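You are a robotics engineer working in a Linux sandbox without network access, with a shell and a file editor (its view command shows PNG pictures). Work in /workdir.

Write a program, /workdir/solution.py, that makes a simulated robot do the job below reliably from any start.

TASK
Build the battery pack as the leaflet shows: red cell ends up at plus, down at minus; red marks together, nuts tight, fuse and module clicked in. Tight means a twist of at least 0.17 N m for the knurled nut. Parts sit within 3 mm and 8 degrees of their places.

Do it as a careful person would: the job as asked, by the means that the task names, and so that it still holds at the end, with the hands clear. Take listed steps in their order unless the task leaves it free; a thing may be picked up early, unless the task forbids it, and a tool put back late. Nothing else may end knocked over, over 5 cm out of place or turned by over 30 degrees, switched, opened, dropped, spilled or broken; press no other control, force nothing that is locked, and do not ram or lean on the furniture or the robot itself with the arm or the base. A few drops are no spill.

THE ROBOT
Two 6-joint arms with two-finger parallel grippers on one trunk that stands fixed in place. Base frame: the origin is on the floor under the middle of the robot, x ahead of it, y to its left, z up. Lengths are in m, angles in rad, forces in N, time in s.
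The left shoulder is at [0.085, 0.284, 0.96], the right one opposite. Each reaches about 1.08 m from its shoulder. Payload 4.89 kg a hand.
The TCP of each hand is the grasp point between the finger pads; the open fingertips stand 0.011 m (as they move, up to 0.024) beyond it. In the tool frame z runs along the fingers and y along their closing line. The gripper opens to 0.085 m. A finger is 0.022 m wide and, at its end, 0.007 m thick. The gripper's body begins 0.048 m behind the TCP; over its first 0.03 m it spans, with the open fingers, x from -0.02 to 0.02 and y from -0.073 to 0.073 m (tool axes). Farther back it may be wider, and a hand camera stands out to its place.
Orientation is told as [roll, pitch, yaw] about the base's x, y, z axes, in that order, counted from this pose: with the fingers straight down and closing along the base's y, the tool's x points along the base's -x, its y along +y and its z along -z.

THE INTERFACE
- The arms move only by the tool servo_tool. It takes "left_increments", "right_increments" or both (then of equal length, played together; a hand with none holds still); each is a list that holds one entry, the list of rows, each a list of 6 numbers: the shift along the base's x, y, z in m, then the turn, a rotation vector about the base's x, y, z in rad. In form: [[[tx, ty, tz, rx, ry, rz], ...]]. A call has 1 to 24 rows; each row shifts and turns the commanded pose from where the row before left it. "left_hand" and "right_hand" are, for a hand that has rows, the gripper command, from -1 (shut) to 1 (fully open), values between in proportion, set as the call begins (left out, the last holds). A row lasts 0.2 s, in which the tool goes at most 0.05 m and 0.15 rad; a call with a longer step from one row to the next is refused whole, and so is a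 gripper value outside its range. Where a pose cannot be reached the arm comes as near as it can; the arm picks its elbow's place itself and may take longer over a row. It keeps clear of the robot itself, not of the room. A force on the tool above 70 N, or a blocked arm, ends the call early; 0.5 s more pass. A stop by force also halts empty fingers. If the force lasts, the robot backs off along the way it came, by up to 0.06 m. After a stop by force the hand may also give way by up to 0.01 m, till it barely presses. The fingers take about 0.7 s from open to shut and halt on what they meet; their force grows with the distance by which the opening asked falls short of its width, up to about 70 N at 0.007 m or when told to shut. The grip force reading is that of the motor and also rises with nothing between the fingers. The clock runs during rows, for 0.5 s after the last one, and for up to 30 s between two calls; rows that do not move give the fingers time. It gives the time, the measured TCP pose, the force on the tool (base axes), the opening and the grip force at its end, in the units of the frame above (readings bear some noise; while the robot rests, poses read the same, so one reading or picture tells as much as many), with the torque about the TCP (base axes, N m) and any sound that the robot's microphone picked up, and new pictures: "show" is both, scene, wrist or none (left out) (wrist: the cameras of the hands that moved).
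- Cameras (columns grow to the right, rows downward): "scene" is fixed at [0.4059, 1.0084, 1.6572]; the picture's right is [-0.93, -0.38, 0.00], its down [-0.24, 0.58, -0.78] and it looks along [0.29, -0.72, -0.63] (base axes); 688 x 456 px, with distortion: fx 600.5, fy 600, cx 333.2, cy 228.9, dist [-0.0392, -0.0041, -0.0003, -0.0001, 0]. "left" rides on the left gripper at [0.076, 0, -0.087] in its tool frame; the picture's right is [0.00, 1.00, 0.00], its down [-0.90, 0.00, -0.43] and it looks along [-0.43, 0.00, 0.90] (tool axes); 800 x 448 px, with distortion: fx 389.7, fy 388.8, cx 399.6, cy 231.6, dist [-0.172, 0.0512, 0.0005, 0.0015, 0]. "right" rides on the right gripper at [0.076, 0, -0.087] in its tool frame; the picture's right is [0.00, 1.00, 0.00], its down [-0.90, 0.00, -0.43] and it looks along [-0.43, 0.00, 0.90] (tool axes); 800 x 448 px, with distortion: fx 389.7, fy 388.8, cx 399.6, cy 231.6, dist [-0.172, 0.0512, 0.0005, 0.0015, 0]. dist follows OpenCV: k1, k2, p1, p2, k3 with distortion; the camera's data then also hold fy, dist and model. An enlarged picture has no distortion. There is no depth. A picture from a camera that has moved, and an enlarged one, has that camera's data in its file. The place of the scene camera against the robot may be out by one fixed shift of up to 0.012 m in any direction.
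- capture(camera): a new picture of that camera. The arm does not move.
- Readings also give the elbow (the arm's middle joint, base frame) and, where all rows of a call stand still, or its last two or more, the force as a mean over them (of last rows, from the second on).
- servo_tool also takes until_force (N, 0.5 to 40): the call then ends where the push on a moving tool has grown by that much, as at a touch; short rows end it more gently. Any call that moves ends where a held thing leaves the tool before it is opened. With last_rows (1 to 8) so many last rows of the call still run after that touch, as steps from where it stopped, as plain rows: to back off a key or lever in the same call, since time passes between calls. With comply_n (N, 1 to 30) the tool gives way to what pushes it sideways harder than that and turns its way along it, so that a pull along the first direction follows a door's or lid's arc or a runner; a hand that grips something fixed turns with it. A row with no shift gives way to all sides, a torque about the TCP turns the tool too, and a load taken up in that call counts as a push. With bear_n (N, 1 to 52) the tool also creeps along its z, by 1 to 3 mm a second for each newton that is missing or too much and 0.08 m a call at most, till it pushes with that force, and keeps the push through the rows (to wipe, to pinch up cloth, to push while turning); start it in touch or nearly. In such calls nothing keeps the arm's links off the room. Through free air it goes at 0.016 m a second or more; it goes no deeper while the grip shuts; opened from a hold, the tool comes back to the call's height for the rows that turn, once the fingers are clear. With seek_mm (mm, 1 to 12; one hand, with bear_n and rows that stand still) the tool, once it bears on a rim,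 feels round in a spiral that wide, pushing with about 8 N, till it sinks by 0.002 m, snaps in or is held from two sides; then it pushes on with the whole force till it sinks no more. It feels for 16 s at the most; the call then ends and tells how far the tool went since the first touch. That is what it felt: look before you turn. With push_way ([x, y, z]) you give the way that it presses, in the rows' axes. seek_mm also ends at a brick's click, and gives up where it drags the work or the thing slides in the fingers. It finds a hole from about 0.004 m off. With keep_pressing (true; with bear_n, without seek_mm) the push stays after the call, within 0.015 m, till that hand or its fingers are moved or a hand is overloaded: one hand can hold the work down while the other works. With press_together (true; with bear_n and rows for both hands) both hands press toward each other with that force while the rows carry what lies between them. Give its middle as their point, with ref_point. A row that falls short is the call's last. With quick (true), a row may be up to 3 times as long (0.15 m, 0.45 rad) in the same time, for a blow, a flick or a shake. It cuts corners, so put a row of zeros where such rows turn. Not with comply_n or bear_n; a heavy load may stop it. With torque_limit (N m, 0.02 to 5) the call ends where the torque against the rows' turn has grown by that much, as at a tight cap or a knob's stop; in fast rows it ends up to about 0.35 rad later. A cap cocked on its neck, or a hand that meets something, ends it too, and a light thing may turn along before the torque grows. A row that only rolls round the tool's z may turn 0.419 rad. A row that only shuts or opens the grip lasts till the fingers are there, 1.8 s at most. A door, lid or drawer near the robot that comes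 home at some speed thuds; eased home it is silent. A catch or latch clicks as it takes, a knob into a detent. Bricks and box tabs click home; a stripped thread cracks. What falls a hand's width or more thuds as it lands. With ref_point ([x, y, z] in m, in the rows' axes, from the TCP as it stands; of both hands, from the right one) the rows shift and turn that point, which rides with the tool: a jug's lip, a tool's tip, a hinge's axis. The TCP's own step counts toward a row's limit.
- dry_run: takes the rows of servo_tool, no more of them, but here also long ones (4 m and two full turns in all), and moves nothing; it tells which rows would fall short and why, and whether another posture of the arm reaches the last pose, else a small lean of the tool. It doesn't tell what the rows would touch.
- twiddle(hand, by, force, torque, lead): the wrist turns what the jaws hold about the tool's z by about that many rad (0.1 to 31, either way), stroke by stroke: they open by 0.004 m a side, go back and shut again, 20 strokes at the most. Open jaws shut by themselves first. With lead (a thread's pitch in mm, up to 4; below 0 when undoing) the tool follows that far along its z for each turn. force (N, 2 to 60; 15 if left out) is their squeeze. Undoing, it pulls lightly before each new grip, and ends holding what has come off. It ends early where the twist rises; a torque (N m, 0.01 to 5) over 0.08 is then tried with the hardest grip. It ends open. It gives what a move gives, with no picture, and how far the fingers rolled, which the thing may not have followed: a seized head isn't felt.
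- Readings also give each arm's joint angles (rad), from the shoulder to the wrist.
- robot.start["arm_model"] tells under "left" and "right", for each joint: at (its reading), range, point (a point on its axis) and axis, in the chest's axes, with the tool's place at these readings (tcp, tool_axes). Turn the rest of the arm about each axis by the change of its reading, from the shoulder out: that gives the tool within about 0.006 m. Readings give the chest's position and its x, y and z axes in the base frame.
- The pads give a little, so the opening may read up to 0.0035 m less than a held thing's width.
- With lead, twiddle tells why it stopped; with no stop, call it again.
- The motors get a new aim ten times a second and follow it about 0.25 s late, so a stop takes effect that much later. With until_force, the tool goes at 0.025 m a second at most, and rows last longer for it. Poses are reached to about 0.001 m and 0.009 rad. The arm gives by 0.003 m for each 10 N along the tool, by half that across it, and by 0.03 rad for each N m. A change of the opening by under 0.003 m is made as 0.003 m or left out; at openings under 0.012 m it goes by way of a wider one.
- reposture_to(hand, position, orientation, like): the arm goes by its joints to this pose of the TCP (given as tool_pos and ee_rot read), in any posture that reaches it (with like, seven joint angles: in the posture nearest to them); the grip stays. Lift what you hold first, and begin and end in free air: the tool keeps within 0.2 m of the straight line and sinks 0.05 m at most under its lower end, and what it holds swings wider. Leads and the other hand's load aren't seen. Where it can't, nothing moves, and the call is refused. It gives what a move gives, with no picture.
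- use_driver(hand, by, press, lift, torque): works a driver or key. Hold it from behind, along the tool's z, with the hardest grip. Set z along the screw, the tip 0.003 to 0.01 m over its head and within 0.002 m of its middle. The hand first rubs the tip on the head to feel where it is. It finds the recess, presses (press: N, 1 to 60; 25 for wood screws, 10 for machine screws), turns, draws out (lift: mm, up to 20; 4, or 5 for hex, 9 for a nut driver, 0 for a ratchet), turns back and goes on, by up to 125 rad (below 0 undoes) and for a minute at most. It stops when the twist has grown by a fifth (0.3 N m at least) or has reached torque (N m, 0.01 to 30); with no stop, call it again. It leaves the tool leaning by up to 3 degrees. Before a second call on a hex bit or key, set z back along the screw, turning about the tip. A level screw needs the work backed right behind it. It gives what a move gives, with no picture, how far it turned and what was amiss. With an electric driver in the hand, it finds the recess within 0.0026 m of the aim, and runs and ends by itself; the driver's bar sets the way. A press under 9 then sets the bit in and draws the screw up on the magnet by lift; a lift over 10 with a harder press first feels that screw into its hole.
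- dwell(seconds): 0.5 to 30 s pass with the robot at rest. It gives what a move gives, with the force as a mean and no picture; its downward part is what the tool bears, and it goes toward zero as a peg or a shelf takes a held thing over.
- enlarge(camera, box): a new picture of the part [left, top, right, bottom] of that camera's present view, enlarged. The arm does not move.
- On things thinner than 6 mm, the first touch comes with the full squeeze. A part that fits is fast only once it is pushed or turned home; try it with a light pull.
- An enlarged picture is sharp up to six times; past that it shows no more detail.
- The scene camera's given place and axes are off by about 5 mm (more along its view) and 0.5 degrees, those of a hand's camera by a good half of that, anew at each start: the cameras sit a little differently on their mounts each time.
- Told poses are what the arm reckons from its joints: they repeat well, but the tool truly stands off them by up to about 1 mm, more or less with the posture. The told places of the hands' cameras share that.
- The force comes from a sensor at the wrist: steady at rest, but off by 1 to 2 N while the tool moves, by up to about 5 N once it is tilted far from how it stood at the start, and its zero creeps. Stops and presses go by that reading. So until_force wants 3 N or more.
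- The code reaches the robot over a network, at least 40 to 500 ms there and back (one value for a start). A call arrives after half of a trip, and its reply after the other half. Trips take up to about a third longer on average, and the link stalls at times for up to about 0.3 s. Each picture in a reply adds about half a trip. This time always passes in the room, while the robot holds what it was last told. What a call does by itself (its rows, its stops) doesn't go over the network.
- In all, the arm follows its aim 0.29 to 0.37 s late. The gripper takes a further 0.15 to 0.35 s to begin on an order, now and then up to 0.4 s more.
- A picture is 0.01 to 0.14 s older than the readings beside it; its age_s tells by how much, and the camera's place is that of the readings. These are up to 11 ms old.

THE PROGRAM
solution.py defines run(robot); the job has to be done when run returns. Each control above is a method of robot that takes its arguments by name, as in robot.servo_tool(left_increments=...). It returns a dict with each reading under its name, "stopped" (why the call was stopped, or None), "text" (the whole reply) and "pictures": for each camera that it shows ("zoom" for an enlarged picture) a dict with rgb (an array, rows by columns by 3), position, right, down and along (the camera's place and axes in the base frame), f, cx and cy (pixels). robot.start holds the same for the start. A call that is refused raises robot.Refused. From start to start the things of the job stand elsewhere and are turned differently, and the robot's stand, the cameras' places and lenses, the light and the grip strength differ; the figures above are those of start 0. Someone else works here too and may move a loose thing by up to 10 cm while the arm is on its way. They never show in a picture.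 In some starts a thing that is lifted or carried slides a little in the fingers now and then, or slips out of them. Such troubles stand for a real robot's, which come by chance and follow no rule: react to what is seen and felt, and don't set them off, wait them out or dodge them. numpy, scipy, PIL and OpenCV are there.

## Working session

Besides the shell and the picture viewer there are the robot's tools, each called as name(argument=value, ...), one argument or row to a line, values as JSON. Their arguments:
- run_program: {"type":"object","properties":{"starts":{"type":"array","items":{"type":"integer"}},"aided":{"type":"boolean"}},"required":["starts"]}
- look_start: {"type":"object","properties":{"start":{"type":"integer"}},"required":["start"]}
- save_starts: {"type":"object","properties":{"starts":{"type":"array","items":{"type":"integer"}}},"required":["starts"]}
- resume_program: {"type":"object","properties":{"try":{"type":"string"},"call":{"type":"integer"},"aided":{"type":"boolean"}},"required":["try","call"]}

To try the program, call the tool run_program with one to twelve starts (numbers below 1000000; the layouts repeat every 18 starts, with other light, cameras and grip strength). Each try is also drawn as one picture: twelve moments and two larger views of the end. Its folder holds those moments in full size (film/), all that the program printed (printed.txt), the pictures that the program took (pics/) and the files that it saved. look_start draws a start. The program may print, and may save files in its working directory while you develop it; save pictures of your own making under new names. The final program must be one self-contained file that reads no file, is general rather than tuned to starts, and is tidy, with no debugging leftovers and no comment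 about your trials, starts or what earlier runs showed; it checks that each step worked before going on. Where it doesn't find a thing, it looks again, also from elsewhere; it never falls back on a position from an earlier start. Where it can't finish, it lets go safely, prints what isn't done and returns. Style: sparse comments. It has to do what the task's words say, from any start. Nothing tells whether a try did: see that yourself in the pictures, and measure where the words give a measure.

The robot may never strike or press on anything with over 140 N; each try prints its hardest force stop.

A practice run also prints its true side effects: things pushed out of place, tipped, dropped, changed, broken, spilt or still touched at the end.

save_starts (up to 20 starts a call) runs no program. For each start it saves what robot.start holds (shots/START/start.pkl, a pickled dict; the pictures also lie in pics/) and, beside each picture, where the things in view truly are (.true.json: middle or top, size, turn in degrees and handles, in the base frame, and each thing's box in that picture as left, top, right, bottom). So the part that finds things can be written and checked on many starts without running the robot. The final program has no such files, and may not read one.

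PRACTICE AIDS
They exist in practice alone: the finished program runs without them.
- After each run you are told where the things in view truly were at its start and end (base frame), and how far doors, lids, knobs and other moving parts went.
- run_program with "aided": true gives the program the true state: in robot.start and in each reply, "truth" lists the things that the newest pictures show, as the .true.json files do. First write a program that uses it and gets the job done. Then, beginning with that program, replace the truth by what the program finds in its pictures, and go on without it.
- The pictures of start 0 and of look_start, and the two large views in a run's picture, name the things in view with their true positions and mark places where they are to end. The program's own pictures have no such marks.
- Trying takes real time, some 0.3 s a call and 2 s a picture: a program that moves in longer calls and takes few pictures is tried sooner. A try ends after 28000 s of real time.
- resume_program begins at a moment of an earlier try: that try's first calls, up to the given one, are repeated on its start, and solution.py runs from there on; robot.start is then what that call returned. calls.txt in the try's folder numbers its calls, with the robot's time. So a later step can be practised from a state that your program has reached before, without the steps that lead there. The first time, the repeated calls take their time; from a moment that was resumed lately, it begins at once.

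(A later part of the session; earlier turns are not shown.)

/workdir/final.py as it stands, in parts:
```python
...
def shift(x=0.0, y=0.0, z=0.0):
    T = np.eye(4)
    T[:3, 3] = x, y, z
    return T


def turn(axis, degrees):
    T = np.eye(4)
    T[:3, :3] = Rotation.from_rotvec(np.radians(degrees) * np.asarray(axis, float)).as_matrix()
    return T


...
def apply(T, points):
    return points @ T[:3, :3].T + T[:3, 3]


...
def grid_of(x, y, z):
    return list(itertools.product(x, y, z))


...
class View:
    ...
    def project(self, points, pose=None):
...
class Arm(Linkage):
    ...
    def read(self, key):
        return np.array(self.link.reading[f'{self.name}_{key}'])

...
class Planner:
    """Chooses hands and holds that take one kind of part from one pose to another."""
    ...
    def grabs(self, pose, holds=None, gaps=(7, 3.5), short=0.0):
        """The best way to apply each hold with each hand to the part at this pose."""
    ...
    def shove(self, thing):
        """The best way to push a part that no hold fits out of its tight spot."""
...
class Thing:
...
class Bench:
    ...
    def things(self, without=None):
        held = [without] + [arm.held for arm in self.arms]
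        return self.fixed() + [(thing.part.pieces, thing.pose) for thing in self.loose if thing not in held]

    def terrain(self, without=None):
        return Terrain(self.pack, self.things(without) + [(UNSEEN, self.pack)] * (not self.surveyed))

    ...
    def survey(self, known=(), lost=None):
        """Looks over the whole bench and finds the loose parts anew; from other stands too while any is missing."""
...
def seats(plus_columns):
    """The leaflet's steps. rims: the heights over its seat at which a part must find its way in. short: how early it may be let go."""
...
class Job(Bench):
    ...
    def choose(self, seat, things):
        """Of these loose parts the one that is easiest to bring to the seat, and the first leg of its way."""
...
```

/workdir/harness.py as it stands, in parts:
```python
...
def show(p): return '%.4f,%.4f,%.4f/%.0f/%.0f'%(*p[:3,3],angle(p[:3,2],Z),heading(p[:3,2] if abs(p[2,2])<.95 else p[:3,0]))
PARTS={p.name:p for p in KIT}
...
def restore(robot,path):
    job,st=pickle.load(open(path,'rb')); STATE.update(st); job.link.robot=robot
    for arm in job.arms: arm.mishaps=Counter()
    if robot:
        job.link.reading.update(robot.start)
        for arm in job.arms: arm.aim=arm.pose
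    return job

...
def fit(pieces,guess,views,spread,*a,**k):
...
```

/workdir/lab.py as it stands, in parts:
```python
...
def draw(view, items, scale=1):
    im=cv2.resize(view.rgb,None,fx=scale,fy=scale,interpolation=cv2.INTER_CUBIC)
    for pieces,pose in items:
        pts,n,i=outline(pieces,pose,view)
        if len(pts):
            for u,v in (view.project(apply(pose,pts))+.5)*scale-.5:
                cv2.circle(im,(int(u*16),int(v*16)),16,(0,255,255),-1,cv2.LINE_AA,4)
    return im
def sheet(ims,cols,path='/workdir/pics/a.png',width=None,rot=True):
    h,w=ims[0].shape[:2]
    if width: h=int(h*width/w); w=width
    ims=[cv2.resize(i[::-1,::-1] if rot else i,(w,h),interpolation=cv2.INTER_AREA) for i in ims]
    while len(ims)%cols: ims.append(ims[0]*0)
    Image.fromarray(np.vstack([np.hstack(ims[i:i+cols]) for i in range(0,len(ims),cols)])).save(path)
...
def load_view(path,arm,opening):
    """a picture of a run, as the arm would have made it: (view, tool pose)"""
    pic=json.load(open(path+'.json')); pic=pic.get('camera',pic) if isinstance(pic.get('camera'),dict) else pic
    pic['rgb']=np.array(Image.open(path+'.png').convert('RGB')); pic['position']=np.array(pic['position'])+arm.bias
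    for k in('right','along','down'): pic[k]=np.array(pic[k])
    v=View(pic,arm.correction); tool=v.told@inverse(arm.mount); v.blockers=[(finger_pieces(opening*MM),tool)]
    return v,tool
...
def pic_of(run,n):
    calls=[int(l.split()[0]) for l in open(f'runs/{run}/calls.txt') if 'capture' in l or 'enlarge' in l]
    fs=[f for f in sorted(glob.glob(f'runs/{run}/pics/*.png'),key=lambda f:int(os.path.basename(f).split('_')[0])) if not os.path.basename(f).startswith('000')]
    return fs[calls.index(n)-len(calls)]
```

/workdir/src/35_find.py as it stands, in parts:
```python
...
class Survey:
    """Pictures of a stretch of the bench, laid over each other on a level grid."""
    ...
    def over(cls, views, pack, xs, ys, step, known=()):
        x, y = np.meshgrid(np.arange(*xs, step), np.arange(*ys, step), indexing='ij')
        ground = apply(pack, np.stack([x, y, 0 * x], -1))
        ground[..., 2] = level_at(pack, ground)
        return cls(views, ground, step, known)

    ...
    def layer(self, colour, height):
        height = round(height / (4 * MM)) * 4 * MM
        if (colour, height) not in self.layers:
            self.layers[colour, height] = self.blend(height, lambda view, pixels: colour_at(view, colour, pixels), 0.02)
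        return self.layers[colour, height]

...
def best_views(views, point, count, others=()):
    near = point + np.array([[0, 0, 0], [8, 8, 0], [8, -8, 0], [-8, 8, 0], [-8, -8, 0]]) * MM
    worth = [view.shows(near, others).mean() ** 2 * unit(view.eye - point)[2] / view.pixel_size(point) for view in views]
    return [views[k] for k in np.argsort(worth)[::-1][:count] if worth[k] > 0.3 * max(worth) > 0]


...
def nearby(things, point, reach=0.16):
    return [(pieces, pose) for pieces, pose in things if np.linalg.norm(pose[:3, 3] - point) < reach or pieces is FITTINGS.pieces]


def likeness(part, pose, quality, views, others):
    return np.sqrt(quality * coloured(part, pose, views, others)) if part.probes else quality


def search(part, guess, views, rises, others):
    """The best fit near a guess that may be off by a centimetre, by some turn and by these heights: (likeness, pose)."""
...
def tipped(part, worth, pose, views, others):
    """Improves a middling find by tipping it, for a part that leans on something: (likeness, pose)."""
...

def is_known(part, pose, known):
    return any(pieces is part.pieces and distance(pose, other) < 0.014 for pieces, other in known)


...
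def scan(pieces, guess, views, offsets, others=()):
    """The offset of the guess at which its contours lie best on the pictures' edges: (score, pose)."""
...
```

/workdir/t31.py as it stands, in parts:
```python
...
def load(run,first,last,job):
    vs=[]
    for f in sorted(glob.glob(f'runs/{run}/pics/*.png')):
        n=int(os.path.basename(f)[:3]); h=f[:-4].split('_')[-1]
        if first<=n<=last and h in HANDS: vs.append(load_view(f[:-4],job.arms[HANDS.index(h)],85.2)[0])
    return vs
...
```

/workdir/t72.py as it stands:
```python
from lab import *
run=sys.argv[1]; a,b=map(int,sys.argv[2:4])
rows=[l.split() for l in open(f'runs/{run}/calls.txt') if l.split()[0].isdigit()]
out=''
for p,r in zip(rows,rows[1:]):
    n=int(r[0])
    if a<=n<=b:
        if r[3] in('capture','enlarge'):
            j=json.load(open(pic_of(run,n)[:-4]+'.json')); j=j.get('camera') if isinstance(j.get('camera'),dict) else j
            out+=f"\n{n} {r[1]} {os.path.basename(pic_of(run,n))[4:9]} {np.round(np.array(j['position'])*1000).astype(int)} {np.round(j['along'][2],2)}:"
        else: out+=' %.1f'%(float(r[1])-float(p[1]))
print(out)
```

```bash
cd /workdir && cat src/50_bench.py
```

```text
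# ---------------------------------------------------------------- the bench: what lies where

PACK_GUESS = shift(0.82, 0, 0.778)
KIT = {PLATE: 1, SPACER: 1, GUARD: 2, CELL: 8, FUSE: 1, MODULE: 1, SLEEVE: 2, NUT: 2}
AREA = np.array(BENCH[0]) * MM, np.array(BENCH[1]) * MM, 2 * MM
SURVEY_SHIFTS = (0, 0), (0.03, 0.06), (-0.03, -0.05)


class Thing:
    def __init__(self, part, pose):
        self.part, self.pose = part, pose

    @property
    def flat(self):
        return self.part is GUARD and abs(self.pose[2, 0]) > 0.78

    @property
    def bottom(self):
        return apply(self.pose, self.part.cloud)[:, 2].min()

    @property
    def as_gripped(self):
        """A guard that lies aslant is gripped as if it lay level at its lowest edge."""
        if not self.flat:
            return self.pose
        normal = Z * np.sign(self.pose[2, 0])
        return frame(np.r_[self.pose[:2, 3], self.bottom + 1.5 * MM], normal, np.cross(normal, self.pose[:3, 1]))


def levelled(pose):
    return frame(pose[:3, 3], pose[:3, 0], Z)


class Bench:
    def __init__(self, robot):
        self.link = Link(robot)
        self.arms = [Arm(self.link, name) for name in HANDS]
        self.pack, self.plus_columns = PACK_GUESS, ()
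        self.loose, self.built, self.surveyed, self.sweeps = [], [], False, 0

    def fixed(self):
        return [(HOLDER.pieces, self.pack), (FITTINGS.pieces, self.pack)] + [(part.pieces, self.pack @ pose) for part, pose in self.built]

    def things(self, without=None):
        held = [without] + [arm.held for arm in self.arms]
        return self.fixed() + [(thing.part.pieces, thing.pose) for thing in self.loose if thing not in held]

    def terrain(self, without=None):
        return Terrain(self.pack, self.things(without) + [(UNSEEN, self.pack)] * (not self.surveyed))

    def other(self, arm):
        return self.arms[arm is self.arms[0]]

    def lift_for(self, tool, cloud, least, without):
        return max(self.terrain(without).rise(apply(tool, cloud), WIDE) + HEADROOM, least)

    def rise(self, arm):
        """Takes a hand that is down among the things straight up."""
        if (lift := self.lift_for(arm.pose, arm.cloud(), 0, None)) > HEADROOM / 2:
            arm.line(arm.within_reach(raised(arm.pose, max(lift, 0.02)), np.inf, 4), 0.01)

    def park(self, arm):
        spot = pointing((0.48, 0.46 * arm.side, 1.03))
        if distance(arm.pose, spot) > 0.02:
            self.rise(arm)
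            arm.travel(arm.route(spot, self.terrain(), self.other(arm)))

    def go(self, arm, target):
        self.rise(arm)
        other, terrain, target = self.other(arm), self.terrain(), arm.within_reach(target, np.inf, 2)
        crowded = arm.side * (target[1, 3] - other.pose[1, 3]) < 0.22 or distance(arm.pose, other.pose) < 0.2
        poses = None if crowded else arm.route(target, terrain, other, 0.06)
        if poses is None:
            self.park(other)
            poses = arm.route(target, terrain, other)
        arm.travel(poses)

    def look_from(self, arm, position, yaw=0, lean=0):
        self.park(self.other(arm))
        self.go(arm, arm.within_reach(pointing(position, yaw, lean)))
        return arm.look()

    def find_holder(self):
        views = []
        for x, y in ((0.66, 0.05), (0.66, -0.2), (0.66, 0.3), (0.54, 0.05), (0.76, -0.1), (0.76, 0.2)):
            views.append(self.look_from(self.arms[y < 0], (x, y, 1.05)))
            found = recognise(HOLDER, Survey.over(views, self.pack, (-0.3, 0.3), (-0.5, 0.5), 2 * MM), 1)
            if found:
                self.pack = levelled(found[0][1])
                return
        raise Trouble('the holder was not found')

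    def calibrate(self, arm):
        """Learns from pictures of the holder how the hand's camera sits and where this arm reckons the holder."""
        side, middle = arm.side, self.pack[:3, 3]
        stands = [((-0.05, 0.08 * side, 0.145), 0, 0), ((0, 0, 0.125), 0, 0), ((0, 0.05 * side, 0.145), -90 * side, 0),
                  ((0, 0.02 * side, 0.125), -150 * side, 0), ((-0.08, 0.08 * side, 0.125), -45 * side, 30),
                  ((-0.06, 0.04 * side, 0.125), 150 * side, -35)]
        views = []
        for offset, yaw, lean in stands + [(np.add(offset, (-0.02, 0.01, 0.03)), yaw / 2, lean) for offset, yaw, lean in stands]:
            views.append(self.look_from(arm, middle + offset, yaw, lean))
            if len(views) % len(stands) == 0:
                correction, pose, quality = best_calibration(views, self.pack, arm.opening * MM)
                note('calibrated', arm.name, between(np.eye(4), correction) / MM, between(self.pack, pose) / MM, quality)
                if quality > 0.5:
                    break
        else:
            raise Trouble(f'the {arm.name} camera does not make out the holder')
        arm.correction = correction
        if arm is self.arms[0]:
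            self.pack = levelled(pose)
            for view in views:
                view.pose = view.told @ correction
            self.plus_columns = plus_marks(self.pack, views)
        offset = self.pack[:3, 3] - pose[:3, 3]
        arm.bias, arm.aim = arm.bias + offset, shift(*offset) @ arm.aim

    def close_ups(self, point, radius, count, without=None):
        """Enlarged pictures of a spot, from different sides."""
        terrain, others = self.terrain(), nearby(self.things(without), point)
        near = point + radius * np.array(grid_of((-0.5, 0.5), (-0.5, 0.5), (-0.2, 0.3)))
        stands = []
        for arm, yaw, lean in itertools.product(self.arms, range(-180, 180, 30), (0, -25, 15)):
            tool = arm.facing(point, yaw, lean, 0.21)
            tool = raised(tool, max(terrain.rise(apply(tool, hand_cloud(OPEN, OPEN)), WIDE) + HEADROOM, 0))
            eye = (tool @ arm.mount)[:3, 3]
            unseen = 1 - in_sight(eye, near, others).mean()
            away = distance(arm.pose, tool) + np.linalg.norm(between(arm.pose, tool)[3:]) / 6
            stands.append([arm.solve(tool)[1] + 6 * unseen + away + abs(lean) / 50, arm, tool, unit(eye - point)])
        for _ in range(count):
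            cost, arm, tool, way = min(stands, key=lambda stand: stand[0])
            if not np.isfinite(cost):
                break
            self.go(arm, tool)
            yield arm.look_at(point + radius * BALL)
            for stand in stands:
                stand[0] += max(40 - angle(way, stand[3]), 0) / 8 + 2 * (stand[1] is not arm)

    def side_view(self, arm):
        """A picture of the held part over the pack along the fingers' closing line, by the other hand. None if that cannot get there."""
        helper, terrain, hand = self.other(arm), self.terrain(), (hand_pieces(arm.opening * MM), arm.pose)
        points = apply(arm.pose @ arm.grasp, arm.held.part.cloud)
        stands = []
        for yaw, lean, reach in itertools.product(range(-135, 136, 15), (10, 25), (0.3, 0.36)):
            tool = helper.facing((points.mean(0) + self.pack[:3, 3]) / 2, yaw, lean, reach)
            eye = (tool @ helper.mount)[:3, 3]
            worth = in_sight(eye, points[::3], [hand, *self.fixed()]).mean() * abs(unit(eye - points.mean(0)) @ arm.pose[:3, 1])
            stands.append((helper.solve(tool)[1] - 10 * worth + 5 * reach, tool))
        for cost, tool in sorted(stands, key=lambda stand: stand[0]):
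            poses = helper.route(tool, terrain, arm, 0.03) if np.isfinite(cost) else None
            if poses is not None:
                helper.travel(poses)
                view = helper.look_at(np.vstack([points, apply(self.pack, HOLDER.cloud)]))
                view.blockers.append(hand)
                note('side view', show(tool), cost)
                self.park(helper)
                return view

    def lying(self, part):
        return [thing for thing in self.loose if thing.part is part]

    def missing(self, part):
        return KIT[part] - sum(built is part for built, _ in self.built) - len(self.lying(part))

    def find_coloured(self, views):
        survey = Survey.over(views, self.pack, *AREA)
        for part in KIT:
            if part.probes and self.missing(part):
                self.loose += [Thing(part, pose) for _, pose in recognise(part, survey, self.missing(part), self.things())]

    def find_plain(self, views):
        """Finds the sleeves and nuts; a closer look settles those that are doubtful or do not lie flat."""
        def open_spot(ground):
            return (any(self.missing(part) for part in PLAIN)
                    and all(np.linalg.norm((thing.pose[:3, 3] - ground)[:2]) > 0.014 for thing in self.loose))

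        doubtful = []
        for _, ground in Survey.over(views, self.pack, *AREA, self.things()).oddities(10):
            if open_spot(ground):
                others = nearby(self.things(), ground)
                quality, part, pose = identify(ground, best_views(views, ground + 0.01 * Z, 3, others), others)
                note('spot', part.name, round(quality, 2), show(pose))
                if quality > 0.56 and abs(pose[2, 2]) > 0.99 and self.missing(part):
                    self.loose.append(Thing(part, pose))
                elif quality > 0.3:
                    doubtful.append(ground)
        for ground in doubtful[:6]:
            if open_spot(ground):
                quality, part, pose = identify(ground, list(self.close_ups(ground + 0.008 * Z, 0.03, 2)), nearby(self.things(), ground))
                note('close', part.name, round(quality, 2), show(pose))
                if quality > 0.55 and self.missing(part):
                    self.loose.append(Thing(part, pose))

    def find_on_pack(self, part):
        """Looks for a part that may have fallen onto the pack."""
        views, known = list(self.close_ups(self.pack[:3, 3] + 0.04 * Z, 0.1, 3)), self.things()
        survey = Survey.over(views, self.pack, (-0.054, 0.055), (-0.09, 0.091), 2 * MM)
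        survey.ground[..., 2] = ndimage.median_filter(Terrain(self.pack, self.fixed()).height(survey.ground, TIGHT), 9)
        if part.probes:
            found = recognise(part, survey, 1, known)
        else:
            spots = survey.ground[4::9, 4::9].reshape(-1, 3)
            found = [identify(spot, best_views(views, spot + 0.01 * Z, 2, known), known, [part])[::2] for spot in spots]
        worth, pose = max([entry for entry in found if not is_known(part, entry[1], known)], key=lambda entry: entry[0], default=(0, None))
        note('on pack', part.name, worth, pose is not None and show(pose))
        if worth > 0.55:
            self.loose.append(Thing(part, pose))

    def keep_faces(self, nuts):
        """A nut's two faces look alike, so those found anew keep the face they were known to lie on."""
        for earlier in nuts:
            nut = min(self.lying(NUT), key=lambda nut: distance(nut.pose, earlier.pose), default=earlier)
            if distance(nut.pose, earlier.pose) < 0.12 and angle(nut.pose[:3, 2], earlier.pose[:3, 2]) > 135:
                nut.pose = nut.pose @ FLIPPED

    def survey(self, known=(), lost=None):
        """Looks over the whole bench and finds the loose parts anew; from other stands too while any is missing."""
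        self.surveyed, views, nuts = False, [], self.lying(NUT)
        for _ in range(2):
            dx, dy = SURVEY_SHIFTS[self.sweeps % len(SURVEY_SHIFTS)]
            self.sweeps += 1
            for k, y in enumerate((0.4, 0.22, 0.04, -0.14, -0.32)):
                for x in (-0.02, -0.13)[::(-1) ** k]:
                    views.append(self.look_from(self.arms[y < 0], self.pack[:3, 3] + (x + dx, y + dy, 0.22)))
            self.loose = list(known)
            self.find_coloured(views)
            self.find_plain(views)
            if lost and self.missing(lost):
                self.find_on_pack(lost)
            self.keep_faces(nuts)
            note('survey', [(thing.part.name, show(thing.pose)) for thing in self.loose])
            if not any(self.missing(part) for part in KIT):
                break
        self.surveyed = True

    def confirm(self, thing, view):
        """Measures a thing again. False if it is no longer there. Where glare hides its colour, its outline must tell."""
        part, others = thing.part, nearby(self.things(thing), thing.pose[:3, 3])
        worth, pose = search(part, thing.pose, [view], [0], others)
        note('confirm', part.name, round(worth, 2), between(thing.pose, pose) / MM)
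        there = worth > (0.45 if part.probes else 0.35) or fit(part.pieces, pose, [view], [0.5] * 6, MM, others=others)[1] > 0.65
        if not there or angle(pose[:3, 2], thing.pose[:3, 2]) > 30:
            return False
        thing.pose = pose
        return True
```

```bash
cd /workdir && python3 t72.py 057_start215 996 1026 | cut -c1-100; python3 - <<'E'
from lab import *
ims=[]
for n in (1014,1016,1018):
    try:
        im=np.array(Image.open(pic_of('057_start215',n)).convert('RGB')); ims.append(im)
    except Exception as e: print(n,e)
ims.append(np.array(Image.open(pic_of('057_start215',1012)).convert('RGB')))
sheet(ims,2,width=800)
E
sed -n 1,100p src/20_parts.py
```

```text
 1.4 2.8 2.6
999 2121.4 _left [ 712  378 1085] -0.9: 1.8
1001 2123.3 _left [ 602  379 1084] -0.9: 2.1
1003 2125.5 _left [ 603  200 1085] -0.9: 1.8
1005 2127.4 _left [ 713  199 1084] -0.9: 2.1
1007 2129.7 _left [ 713   19 1085] -0.9: 1.7
1009 2131.5 _left [ 603   19 1084] -0.9: 4.0 3.1
1012 2138.7 _righ [ 605 -162 1084] -0.9: 1.7
1014 2140.5 _righ [ 715 -162 1084] -0.9: 2.1
1016 2142.7 _righ [ 715 -342 1085] -0.9: 1.7
1018 2144.5 _righ [ 605 -342 1084] -0.9: 5.6
1020 2150.1 _zoom [ 690  -81 1007] -0.9: 4.4
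1022 2154.6 _zoom [ 826 -161 1007] -0.9: 5.7 2.3
1025 2162.7 _zoom [ 827   -4 1007] -0.9: 4.4


# ---------------------------------------------------------------- the kit (mm; the holder's top middle is the pack's origin)

MAT, TABLE = -28, -38
BOARD = (-179, 200), (-380, 380)
BENCH = (-195, 215), (-520, 560)
ROWS, COLUMNS, STUDS, SLOTS = (22, -22), (39, 13, -13, -39), (68, -68), (40, -40)
PLUS_COLUMNS = 39, -13


def surface(pieces, spacing=3 * MM):
    points = []
    for piece in pieces:
        if piece.planes is None:
            continue
        low, high = piece.points.min(0), piece.points.max(0)
        grid = np.stack(np.meshgrid(*[np.linspace(a, b, int((b - a) / spacing) + 2) for a, b in zip(low, high)]), -1).reshape(-1, 3)
        gap = piece.gap(grid)
        grid, gap = grid[np.abs(gap) < spacing * 0.6], gap[np.abs(gap) < spacing * 0.6]
        normal = piece.planes[(grid @ piece.planes[:, :3].T + piece.planes[:, 3]).argmax(1), :3]
        points.append(grid - normal * gap[:, None])
    return np.vstack(points)


class Part:
    """pieces: its model. rests: how it may be found lying. settings: how it may be set down.
    probes: (colour, points) to find it by. twins: the turns that leave it the same; lookalikes: those that nearly do."""

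    def __init__(self, name, pieces, rests=(), settings=(), probes=(), twins=(np.eye(4),), round_=False, lookalikes=()):
        self.name, self.pieces, self.rests, self.settings = name, pieces, rests, settings
        self.twins, self.round, self.lookalikes = list(twins), round_, lookalikes
        self.probes = [(colour, np.array(points, float) * MM) for colour, points in probes]
        self.cloud = surface(pieces)
        self.radius = np.linalg.norm(self.cloud, axis=1).max()


def grid_of(x, y, z):
    return list(itertools.product(x, y, z))


def rest(height, tilt=0):
    return shift(z=height * MM) @ turn(Y, tilt)


def leaning(half, slopes, about=np.eye(4)):
    """The rests of a sheet with one edge on the ground."""
    return [rest(half * np.sin(np.radians(slope)) + 1.5, 90 - slope) @ about for slope in slopes]


def bored(radius, half, bore):
    ends = [(half, Z), (-half, -Z)]
    return [rod(0, 0, radius, (-half, half), 'any', 0.65)] + [disc(0, 0, r, z, 'any', way) for z, way in ends for r in (radius - 0.65, bore)]


def holder_pieces():
    pieces = [box((-47, 47), (-82, 82), (MAT, 0)), patch((-47, 47), (-82, 82), 0, 'any'), patch((-38, -22), (61, 79), 0, 'red')]
    pieces += [rod(0, y, 3, (0, 60), sides=12) for y in STUDS]
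    pieces += [patch(around(x, 1.75), (-50.2, 50.2), 0, 'dark') for x in SLOTS]
    pieces += [disc(x, y, 12, 0, 'dark') for x in ROWS for y in COLUMNS]
    pieces += [patch((-1.8, 1.8), around(y, 7.6), 0, 'light') for y in COLUMNS]
    return pieces + [patch(x, around(y, 1.8), 0, 'light') for y in PLUS_COLUMNS for x in ((-7.6, -1.8), (1.8, 7.6))]


def fitting_pieces():
    pieces = [rod(x, y, 15.8, (MAT, MAT + 12), sides=12) for x in (-70, -130) for y in (155, 210, 265, 320)]
    for y in (155, 215, 270, 320):
        pieces += [rod(-5, y, 7.8, (MAT, MAT + 4), sides=12), rod(-5, y, 2.4, (MAT, MAT + 14), sides=6)]
    pieces += [box((-136, -114), around(y, 20.5), (MAT, MAT + 15.5)) for y in (40, -40)]
    pieces += [box((-38, 38), around(y, 4.5), (MAT, MAT + 10)) for y in (87, -87)]
    pieces += [box(around(x, 4.5), (-64, 64), (MAT, MAT + 10)) for x in (52, -52)]
    pieces += [box((-35, 45), around(y, 2), (MAT, MAT + 8)) for y in (-204, -256)]
    pieces += [box((-152, -72), around(y, 4), (MAT, MAT + 8)) for y in (-190, -270)]
    return pieces + [box((73, 87), around(y + d, 6), (MAT, MAT + 16)) for y in (-165, -295) for d in (-32, 32)]


def plate_pieces():
    pieces = [box((-47, 47), (-82, 82), (0, 5), 'green'), box((-14.2, 14.2), (-38, 38), (5, 20)),
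              patch((-14.2, 14.2), (-38, 38), 20, 'any'), box((25, 41), (-75, -57), (5, 12.5), 'yellow', 1.5),
              patch((-40, -24), (59, 77), 5, 'red'), patch((-1.6, 1.6), around(21, 10.15), 20, 'dark'),
              patch((-2.55, 2.55), around(-19, 12.15), 20, 'dark')]
    return pieces + [patch(around(x, 8.1), around(y, 21.1), 5, 'orange') for x in (28, -28) for y in (26, -26)]


def spacer_pieces():
    pieces = [box((-37.1, 37.1), (-56.1, 56.1), (0, 6.1), 'blue', slack=1.6), box((-6, 6), (-35, 35), (5, 18), None, 1.4),
              patch((-4.6, 4.6), (-33.6, 33.6), 18, 'any')]
    for side in (1, -1):
        pieces += [box((-13.1, 13.1), (side * 56, side * 80.1), (0, 6.1), 'blue'), box((-13, 13), (side * 54, side * 58), (-0.7, 6.8)),
                   rod(0, side * 68, 7.4, (6, 19), 'any', 1), disc(0, side * 68, 3.4, 18.7, 'dark')]
    return pieces + [disc(x, y, 11.25, 4.8, 'any') for x in ROWS for y in COLUMNS]


def guard_pieces():
    """The sheet, and its corners as lines of their own: edge-on, nothing else tells where it ends."""
    corners = [box((-1, 1), around(y, 0.02), around(z, 0.02), 'any') for y in (50, -50) for z in (34.2, -34.2)]
    return [box((-1.5, 1.5), (-50, 50), (-35, 35), 'yellow'), *corners]


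def blade(thick, wide):
```

View /workdir/pics/a.png

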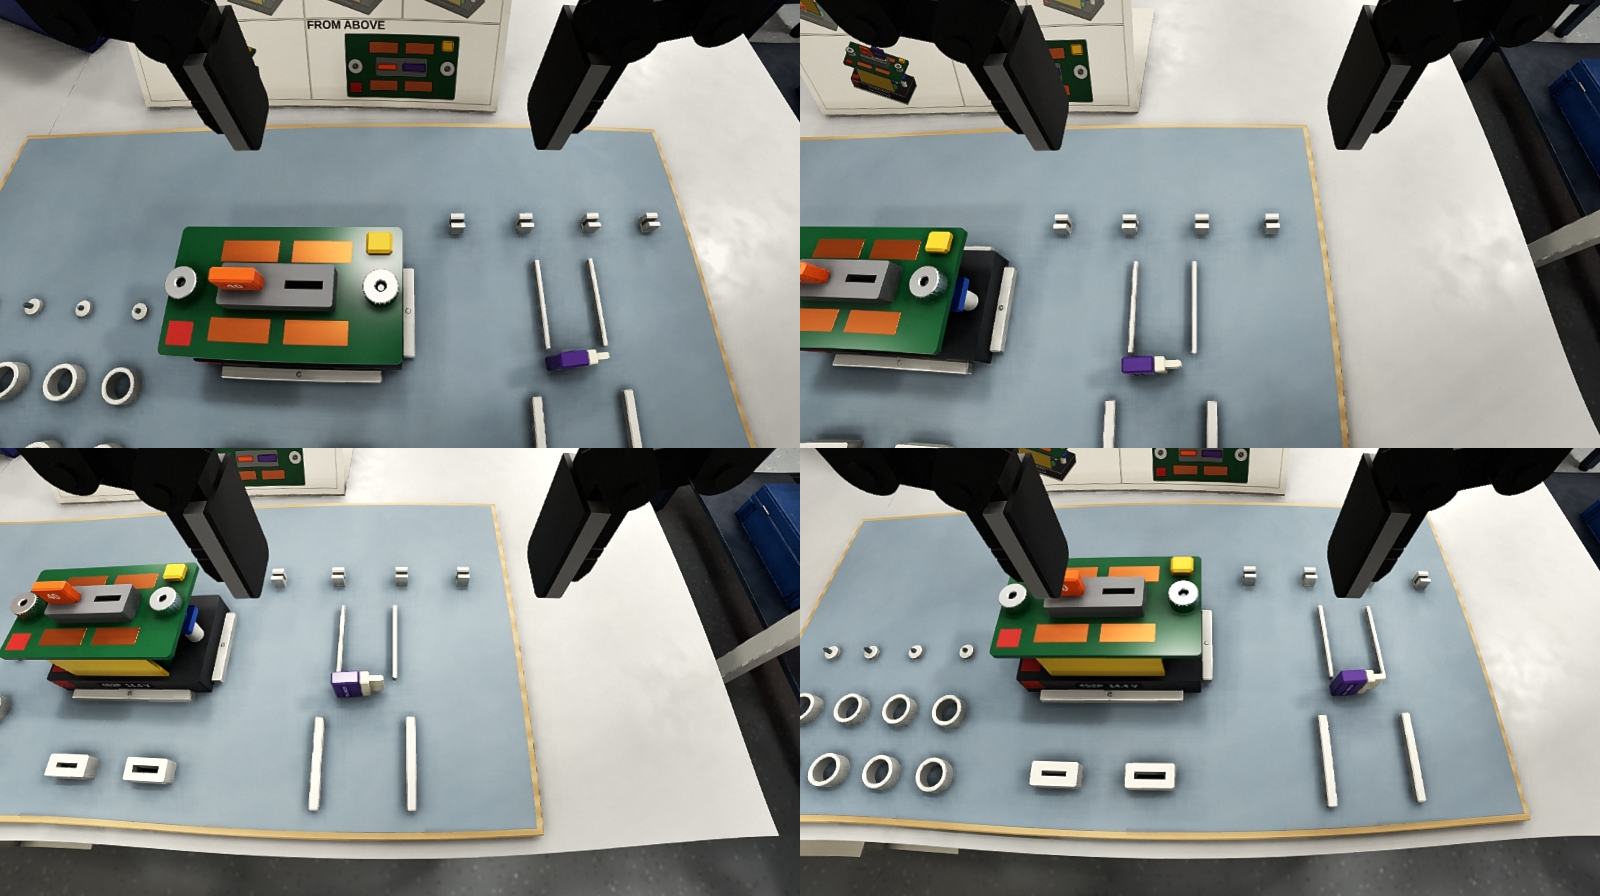

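```bash
cd /workdir && sed -n 100,174p src/20_parts.py; sed -n '/^def outline/,/^def match/p' src/30_vision.py; cat dev.sh; ls data; sed -n 1,40p tsurvey.py; sed -n '/^def frame/,/^$/p' src/10_geometry.py
```

```text
def blade(thick, wide):
    return Piece([(x, side * y, z) for x in (-thick, thick) for side in (1, -1) for y, z in ((wide, 0), (wide, -10.5), (wide - 1.5, -12))], 'any')


HALF_TURN = np.eye(4), turn(Z, 180)
ROUND = [turn(Z, a) for a in range(0, 360, 15)]
ROUND_AND_OVER = ROUND + [T @ turn(X, 180) for T in ROUND]

FITTINGS = Part('fittings', fitting_pieces())
HOLDER = Part('holder', holder_pieces(), [rest(-MAT)], (),
              [('red', grid_of((-34, -26), (65, 75), [0])), ('dark', grid_of((-34, 0, 34), (-75, -58, 56), [0])),
               ('light', grid_of([0], COLUMNS, [0]))])
CELL = Part('cell', [rod(0, 0, 10.85, (25.5, 34), 'red', 0.8), rod(0, 0, 10.7, (-26.4, 25.5), 'green'), rod(0, 0, 10.7, (-34.8, -26.4), 'any', 0.8),
                     rod(0, 0, 4, (34, 35)), disc(0, 0, 4, 35.1, 'light'), disc(0, 0, 7.8, -35.2, 'light', -Z)],
            [rest(35), rest(10.5, 90), rest(35, 180)], [rest(35), rest(10.5, 90), rest(35, 180)],
            [('cell', grid_of([0], [0], (20, 8, -8, -20))), ('red', circle(0, 0, 6.5, 32, 6))], ROUND, True)
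SLEEVE = Part('sleeve', bored(7.5, 13, 4.3), [rest(13), rest(7.5, 90)], [rest(13), rest(7.5, 90)], (), ROUND_AND_OVER, True)
NUT = Part('nut', bored(11.5, 6, 4.1), [rest(6), rest(11.5, 90), rest(10, 22), rest(10, 42)], [rest(6), rest(11.5, 90), rest(6, 180)], (), ROUND, True)
SPACER = Part('spacer', spacer_pieces(), [rest(6)], [rest(0)],
              [('blue', grid_of([0], (-76, -50, -25, 0, 25, 50, 76), [6]) + grid_of((-32, 32), (-52, -26, 0, 26, 52), [6])),
               ('not blue', grid_of((-22, 22), (-68, -39, -13, 13, 39, 68), [6]))], HALF_TURN)
GUARD = Part('guard', guard_pieces(), [rest(38), rest(1.5, 90), *leaning(35, (15, 30, 45, 60, 75)), *leaning(50, (15, 30), turn(X, 90))],
             [rest(1.5, 90)],
             [('yellow', grid_of([0], (-45, -15, 15, 45), (-15, 8, 31))),
              ('not yellow', grid_of([0], (-56, 56), (-15, 8, 31)) + grid_of([0], (-30, 0, 30), (-42, 42)))],
             [A @ B for A in HALF_TURN for B in (np.eye(4), turn(X, 180))])
PLATE = Part('plate', plate_pieces(), [rest(7)], [rest(0)],
             [('green', grid_of((-42, -12, 12), (-76, -54), [5]) + grid_of((-12, 12, 42), (54, 76), [5]) + grid_of((-42, 42), (-25, 0, 25), [5])),
              ('orange', grid_of((-30, 30), (-42, -12, 12, 42), [5])), ('red', grid_of((-35, -29), (64, 72), [5]))])
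FUSE = Part('fuse', [box((-5, 5), (-14.5, 14.5), (0, 21), 'orange', 1.8), blade(1.5, 10)], [rest(5, 90)], [rest(5, 90)],
            [('orange', grid_of([0], (-11.5, 11.5), (3, 10.5, 18))), ('pale', grid_of([0], (-6, 0, 6), (-5, -9))),
             ('not orange', grid_of([0], (-20, 20), (4, 17)) + grid_of([0], (-9, 9), (-6, 26)))],
            lookalikes=[shift(z=21 * MM) @ turn(X, 180)])
MODULE = Part('module', [box((-6, 6), (-17, 17), (8, 32), 'purple', 1.8), box((-6, 6), (-15, 15), (0, 8), 'any', 1), blade(2, 12)],
              [rest(6, 90)], [rest(6, 90)],
              [('purple', grid_of([0], (-14, 14), (11, 20, 29))), ('pale', grid_of([0], (-8, 0, 8), (2, -8))),
               ('not purple', grid_of([0], (-23, 23), (12, 28)) + grid_of([0], (-10, 10), (1, 38)))],
              lookalikes=[shift(z=40 * MM) @ turn(X, 180)])
PLAIN, PLUGS = (SLEEVE, NUT), (FUSE, MODULE)


# ---------------------------------------------------------------- the gripper

OPEN = 85


def fingertip(opening):
    return 0.0243 - 0.0572 * (1 - np.sqrt(1 - ((opening / 2 - 0.005) / 0.0572) ** 2))


def gripper_boxes(opening, shut_to=None):
    """Boxes (low and high corners, tool frame) round the hand while its opening goes to shut_to."""
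    wide, narrow = opening / MM / 2, (opening if shut_to is None else shut_to) / MM / 2
    tip, back = fingertip(2 * narrow * MM) / MM, fingertip(opening) / MM
    finger = [(11, narrow, wide + 7, back - 38, tip), (8, narrow + 7, wide + 13, back - 38, tip - 5),
              (19.5, narrow, wide + 14, back - 52, tip - 38), (14, narrow + 13, wide + 31, back - 56, tip - 37),
              (19.5, 0.75 * narrow, max(wide + 32, 50), back - 70, tip - 54)]
    boxes = [((-x, min(s * a, s * b), z0), (x, max(s * a, s * b), z1)) for x, a, b, z0, z1 in finger for s in (1, -1)]
    boxes += [((-20, -64 - wide / 4, -100), (20, 64 + wide / 4, -48)), ((-38, -38, -170), (38, 38, -98)),
              ((-58, -17, -121), (-30, 17, -83)), ((30, -15, -126), (100, 15, -80))]
    return np.array(boxes) * MM


def hand_pieces(opening):
    return [box(*(corners / MM + [[-0.7], [0.7]]).T) for corners in gripper_boxes(opening)]


def finger_pieces(opening):
    return hand_pieces(opening)[:10]


def finger_strips(opening):
    """The grey flanks of the fingertips, which face the hand's camera."""
    half, tip = opening / MM / 2, fingertip(opening) / MM
    return [Piece(grid_of([10.8], (side * (half + 1.8), side * (half + 6.95)), (tip - 35.4, tip - 1.3)), 'light', X) for side in (1, -1)]
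def outline(pieces, pose, view, others=()):
    """Visible contour points of a model in its own frame, with image normals and the piece of each."""
    eye = apply(inverse(pose), view.eye)
    scale = view.pixel_size(pose[:3, 3])
    found = []
    for index, piece in enumerate(pieces):
        if piece.colour is None or piece.facing is not None and unit(eye - piece.centre) @ piece.facing < 0.2:
            continue
        pixels = view.project(apply(pose, piece.points))
        ring = cv2.convexHull(pixels.astype(np.float32), returnPoints=False)[:, 0]
        after = np.roll(ring, -1)
        edges = pixels[after] - pixels[ring]
        lengths = np.linalg.norm(edges, axis=1) + 1e-9
        ends = np.cumsum(lengths)
        count = int(np.clip(ends[-1] * scale / (2 * MM), 12, 70))
        at = (np.arange(count) + 0.5) * ends[-1] / count
        k = np.searchsorted(ends, at)
        share = (1 - (ends[k] - at) / lengths[k])[:, None]
        points = piece.points[ring[k]] * (1 - share) + piece.points[after[k]] * share
        normals = np.c_[edges[k, 1], -edges[k, 0]] / lengths[k, None]
        normals *= np.sign(((pixels[ring[k]] - pixels.mean(0)) * normals).sum(1, keepdims=True))
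        found.append(np.c_[points, normals, np.full(count, index)])
    if not found:
        return np.zeros((0, 3)), np.zeros((0, 2)), np.zeros(0, int)
    found = np.vstack(found)
    found = found[view.shows(apply(pose, found[:, :3]), [(pieces, pose), *others])]
    return found[:, :3], found[:, 3:5], found[:, 5].astype(int)


def match(pieces, pose, view, reach, others=()):
#!/bin/bash
# dev.sh CKPATH UPTO : solution.py that goes on from a checkpoint
cat > /workdir/solution.py <<F
import sys; sys.path.insert(0,'/workdir')
from harness import *
def run(robot):
    job=restore(robot,'/workdir/runs/$1'); STATE['record']=True; $3
    try:
        for seat in seats(job.plus_columns)[len(job.built):$2]:
            job.achieve(seat); checkpoint(job)
    except Trouble as e: note('TROUBLE',e)
    finally: timing()
F
cd /workdir && python3 -c "import harness"
s0.pkl
s12.pkl
s13.pkl
s16.pkl
s17.pkl
s2.pkl
s3.pkl
s4.pkl
s5.pkl
s6.pkl
s8.pkl
s9.pkl
"""offline survey test on data/s*.pkl"""
from lab import *
import harness
NAMES={'battery cell':CELL,'nylon sleeve':SLEEVE,'knurled nut':NUT,'cell spacer':SPACER,'contact plate':PLATE,'side guard':GUARD}
class B(Bench):
    def __init__(s,pack): s.pack=pack; s.arms=[]; s.loose=[]; s.built=[]
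    def close_ups(s,*a): return []
log=[]
harness.note=lambda *a: log.append(a) if a[0]=='spot' else None
_rec=harness.recognise
def rec(part,*a):
    r=_rec(part,*a); W[part.name]=min([w for w,_ in r],default=0); return r
harness.recognise=rec
for s in sys.argv[1:]:
    views,pack,truth=pickle.load(open(f'data/s{s}.pkl','rb')); b=B(pack); t=time.time(); W={}; log.clear()
    b.find_coloured(views); t1=time.time(); b.find_plain(views)
    def err(th):
        c=[np.array(t['centre']) for t in truth if NAMES.get(t['name']) is th.part]
        return min((np.linalg.norm((x-th.pose[:3,3])[:2]) for x in c),default=0)*1000
    print(s,'missing',[p.name for p in KIT for _ in range(b.missing(p))],'worst',{k:round(float(w),2) for k,w in W.items()},'off',[(th.part.name,round(err(th))) for th in b.loose if err(th)>3],
          'tilts',[(th.part.name,round(min(angle(th.pose[:3,2],Z)%90,90-angle(th.pose[:3,2],Z)%90))) for th in b.loose if 3<angle(th.pose[:3,2],Z)%90<87],f'{t1-t:.0f}+{time.time()-t1:.0f}s',flush=True)
def frame(origin, x, z):
    T = np.eye(4)
    T[:3, 2] = unit(z)
    T[:3, 1] = unit(np.cross(z, x))
    T[:3, 0] = np.cross(T[:3, 1], T[:3, 2])
    T[:3, 3] = origin
    return T
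```

```bash
cd /workdir && python3 - <<'E'
p='src/35_find.py'; s=open(p).read()
new='''def tumbled(part, survey, known):
    """Seeks a coloured part in any attitude round the biggest patches of its colour: (likeness, pose)."""
    (colour, probes), heights = part.probes[0], np.arange(4, 37, 4) * MM
    patches = ndimage.label([survey.layer(colour, height) > 0.6 for height in heights])[0]
    sizes = np.bincount(patches.ravel())[1:]
    lies = [turn(Y, tilt) @ turn(Z, spin) @ shift(*-probes.mean(0)) for tilt in range(0, 181, 30)
            for spin in (range(0, 180, 30) if tilt % 180 and not part.round else [0])]
    offsets = np.array(grid_of(*[np.arange(-6, 6.1, 1.5)] * 2, np.arange(-9, 6.1, 3))) * MM
    best = 0, None
    for k in np.argsort(-sizes)[:3]:
        level, *at = np.nonzero(patches == k + 1)
        spot = (survey.ground[tuple(at)] + heights[level, None] * Z).mean(0)
        others = nearby(known, spot)
        views = best_views(survey.views, spot, 3, others)
        if sizes[k] > 40 and views and best[0] < 0.6:
            scanned = [scan(part.pieces, shift(*spot) @ turn(Z, yaw) @ lie, views, offsets) for lie in lies for yaw in range(0, 360, 15)]
            fits = [fit(part.pieces, guess, views, (3, 3, 3, 10, 10, 10), 3 * MM, others=others)
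                    for _, guess in sorted(scanned, key=lambda entry: -entry[0])[:16]]
            guess = max(fits, key=lambda entry: likeness(part, *entry, views, others))[0]
            best = max(best, tipped(part, *search(part, guess, views, [0], others), views, others), key=lambda entry: entry[0])
    return best


def is_known('''
s=s.replace("def is_known(",new,1)
open(p,'w').write(s)
E
cat > t73.py <<'E'
from lab import *
run,ck=sys.argv[1:3]; part=PARTS[sys.argv[3]]; calls=list(map(int,sys.argv[4:]))
job=restore(None,f'runs/{run}/ck{ck}.pkl')
views=[]
for n in calls:
    f=pic_of(run,n); views.append(load_view(f[:-4],job.arms['right' in f.split('/')[-1]],85)[0])
job.loose=[]
t=time.time(); known=job.things()
w,p=tumbled(part,Survey.over(views,job.pack,*AREA,known),known); print(w,p is not None and show(p),p[2,:3],time.time()-t)
vs=best_views(views,p[:3,3],3,known); ims=[]
for v in vs:
    u=v.project(p[:3,3]).astype(int); im=draw(v,[(part.pieces,p)],4); im=np.pad(im,((200,200),(200,200),(0,0))); ims.append(im[u[1]*4:u[1]*4+400,u[0]*4:u[0]*4+400])
sheet(ims,3)
pickle.dump(p,open('/tmp/p.pkl','wb'))
E
python3 t73.py 057_start215 988 module 999 1001 1003 1005 1007 1009 1012 1014 1016 1018
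```

```text
0.8275193419774928 0.7350,-0.3150,0.7670/89/94 [0.0018 1.     0.0094] 9.968640565872192
```

View /workdir/pics/a.png

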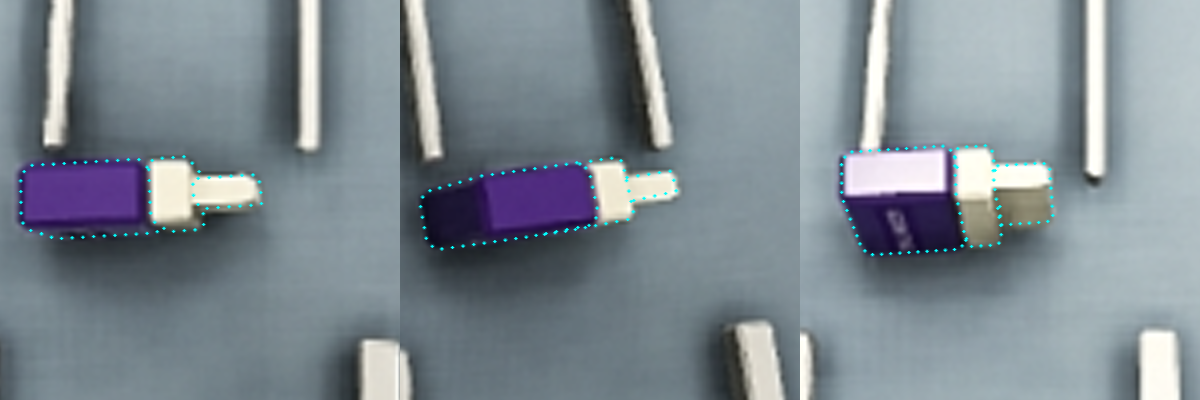

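```bash
cd /workdir && sed -i 's/for spin in (range(0, 180, 30) if tilt/for spin in (range(-60, 91, 30) if tilt/' src/35_find.py && cat > t74.py <<'E'
from lab import *
job=restore(None,'runs/057_start215/ck988.pkl')
seat=seats(job.plus_columns)[-1]
if sys.argv[1]=='fuse': job.built.pop(); seat=seats(job.plus_columns)[-2]
part=seat.part; job.surveyed=True
def trial(pose):
    th=Thing(part,pose); job.loose=[th]; t=time.time(); c=job.choose(seat,[th])
    if c is None: return 'shove' if Planner(part,job.arms,job.pack,job.terrain(th)).shove(th) else 'NONE'
    l=c[0]; return f"{l.cost:.0f}:{l.grabs[0].hold.lean}/{l.grabs[0].hold.width}"
if part is MODULE: print('real',trial(pickle.load(open('/tmp/p.pkl','rb'))))
for tilt,spin in ((90,90),(180,0),(90,30),(90,60),(60,0),(120,0),(150,0),(30,0),(60,90),(120,90),(60,45)):
    out=[]
    for yaw in (0,90,180,270):
        R=turn(Z,yaw+10)@turn(Y,tilt)@turn(Z,spin); low=apply(R,part.cloud)[:,2].min()
        out.append(trial(shift(*job.pack[:3,3]+(-.09,-.11,MAT*MM-low))@R))
    print(tilt,spin,out,flush=True)
E
(timeout 560 python3 t74.py module > /tmp/o1.txt 2>&1 & timeout 560 python3 t74.py fuse > /tmp/o2.txt 2>&1; wait); cat /tmp/o1.txt /tmp/o2.txt
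```

```text
real shove
90 90 ['17:115/44', 'shove', 'shove', '17:115/44']
180 0 ['shove', 'shove', '19:115/34', '19:115/34']
90 30 ['16:90/44', '16:115/44', '17:135/44', '16:90/44']
90 60 ['16:90/44', '18:135/44', '23:135/44', '16:90/44']
60 0 ['11:60/34', '15:90/34', '1:30/34', '1:30/34']
120 0 ['17:135/34', 'shove', '11:60/34', '11:60/34']
150 0 ['23:135/34', 'shove', '16:90/34', '16:90/34']
30 0 ['1:30/34', '2:45/34', '1:30/34', '1:30/34']
60 90 ['shove', 'shove', 'shove', 'shove']
120 90 ['shove', 'shove', 'shove', 'shove']
60 45 ['shove', 'shove', 'shove', 'shove']
90 90 ['17:115/33', 'shove', 'shove', '17:115/33']
180 0 ['shove', 'shove', '19:115/29', '19:115/29']
90 30 ['15:90/33', '16:115/33', '17:135/33', '15:90/33']
90 60 ['16:90/33', '19:135/33', '24:135/33', '16:90/33']
60 0 ['2:60/29', '13:90/29', '1:30/29', '1:30/29']
120 0 ['16:115/29', '21:135/29', '3:60/29', '11:60/29']
150 0 ['21:135/29', 'shove', '13:90/29', '13:90/29']
30 0 ['1:30/29', '2:45/29', '1:30/29', 'shove']
60 90 ['shove', 'shove', 'shove', 'shove']
120 90 ['shove', 'shove', 'shove', 'shove']
60 45 ['shove', 'shove', 'shove', 'shove']
```

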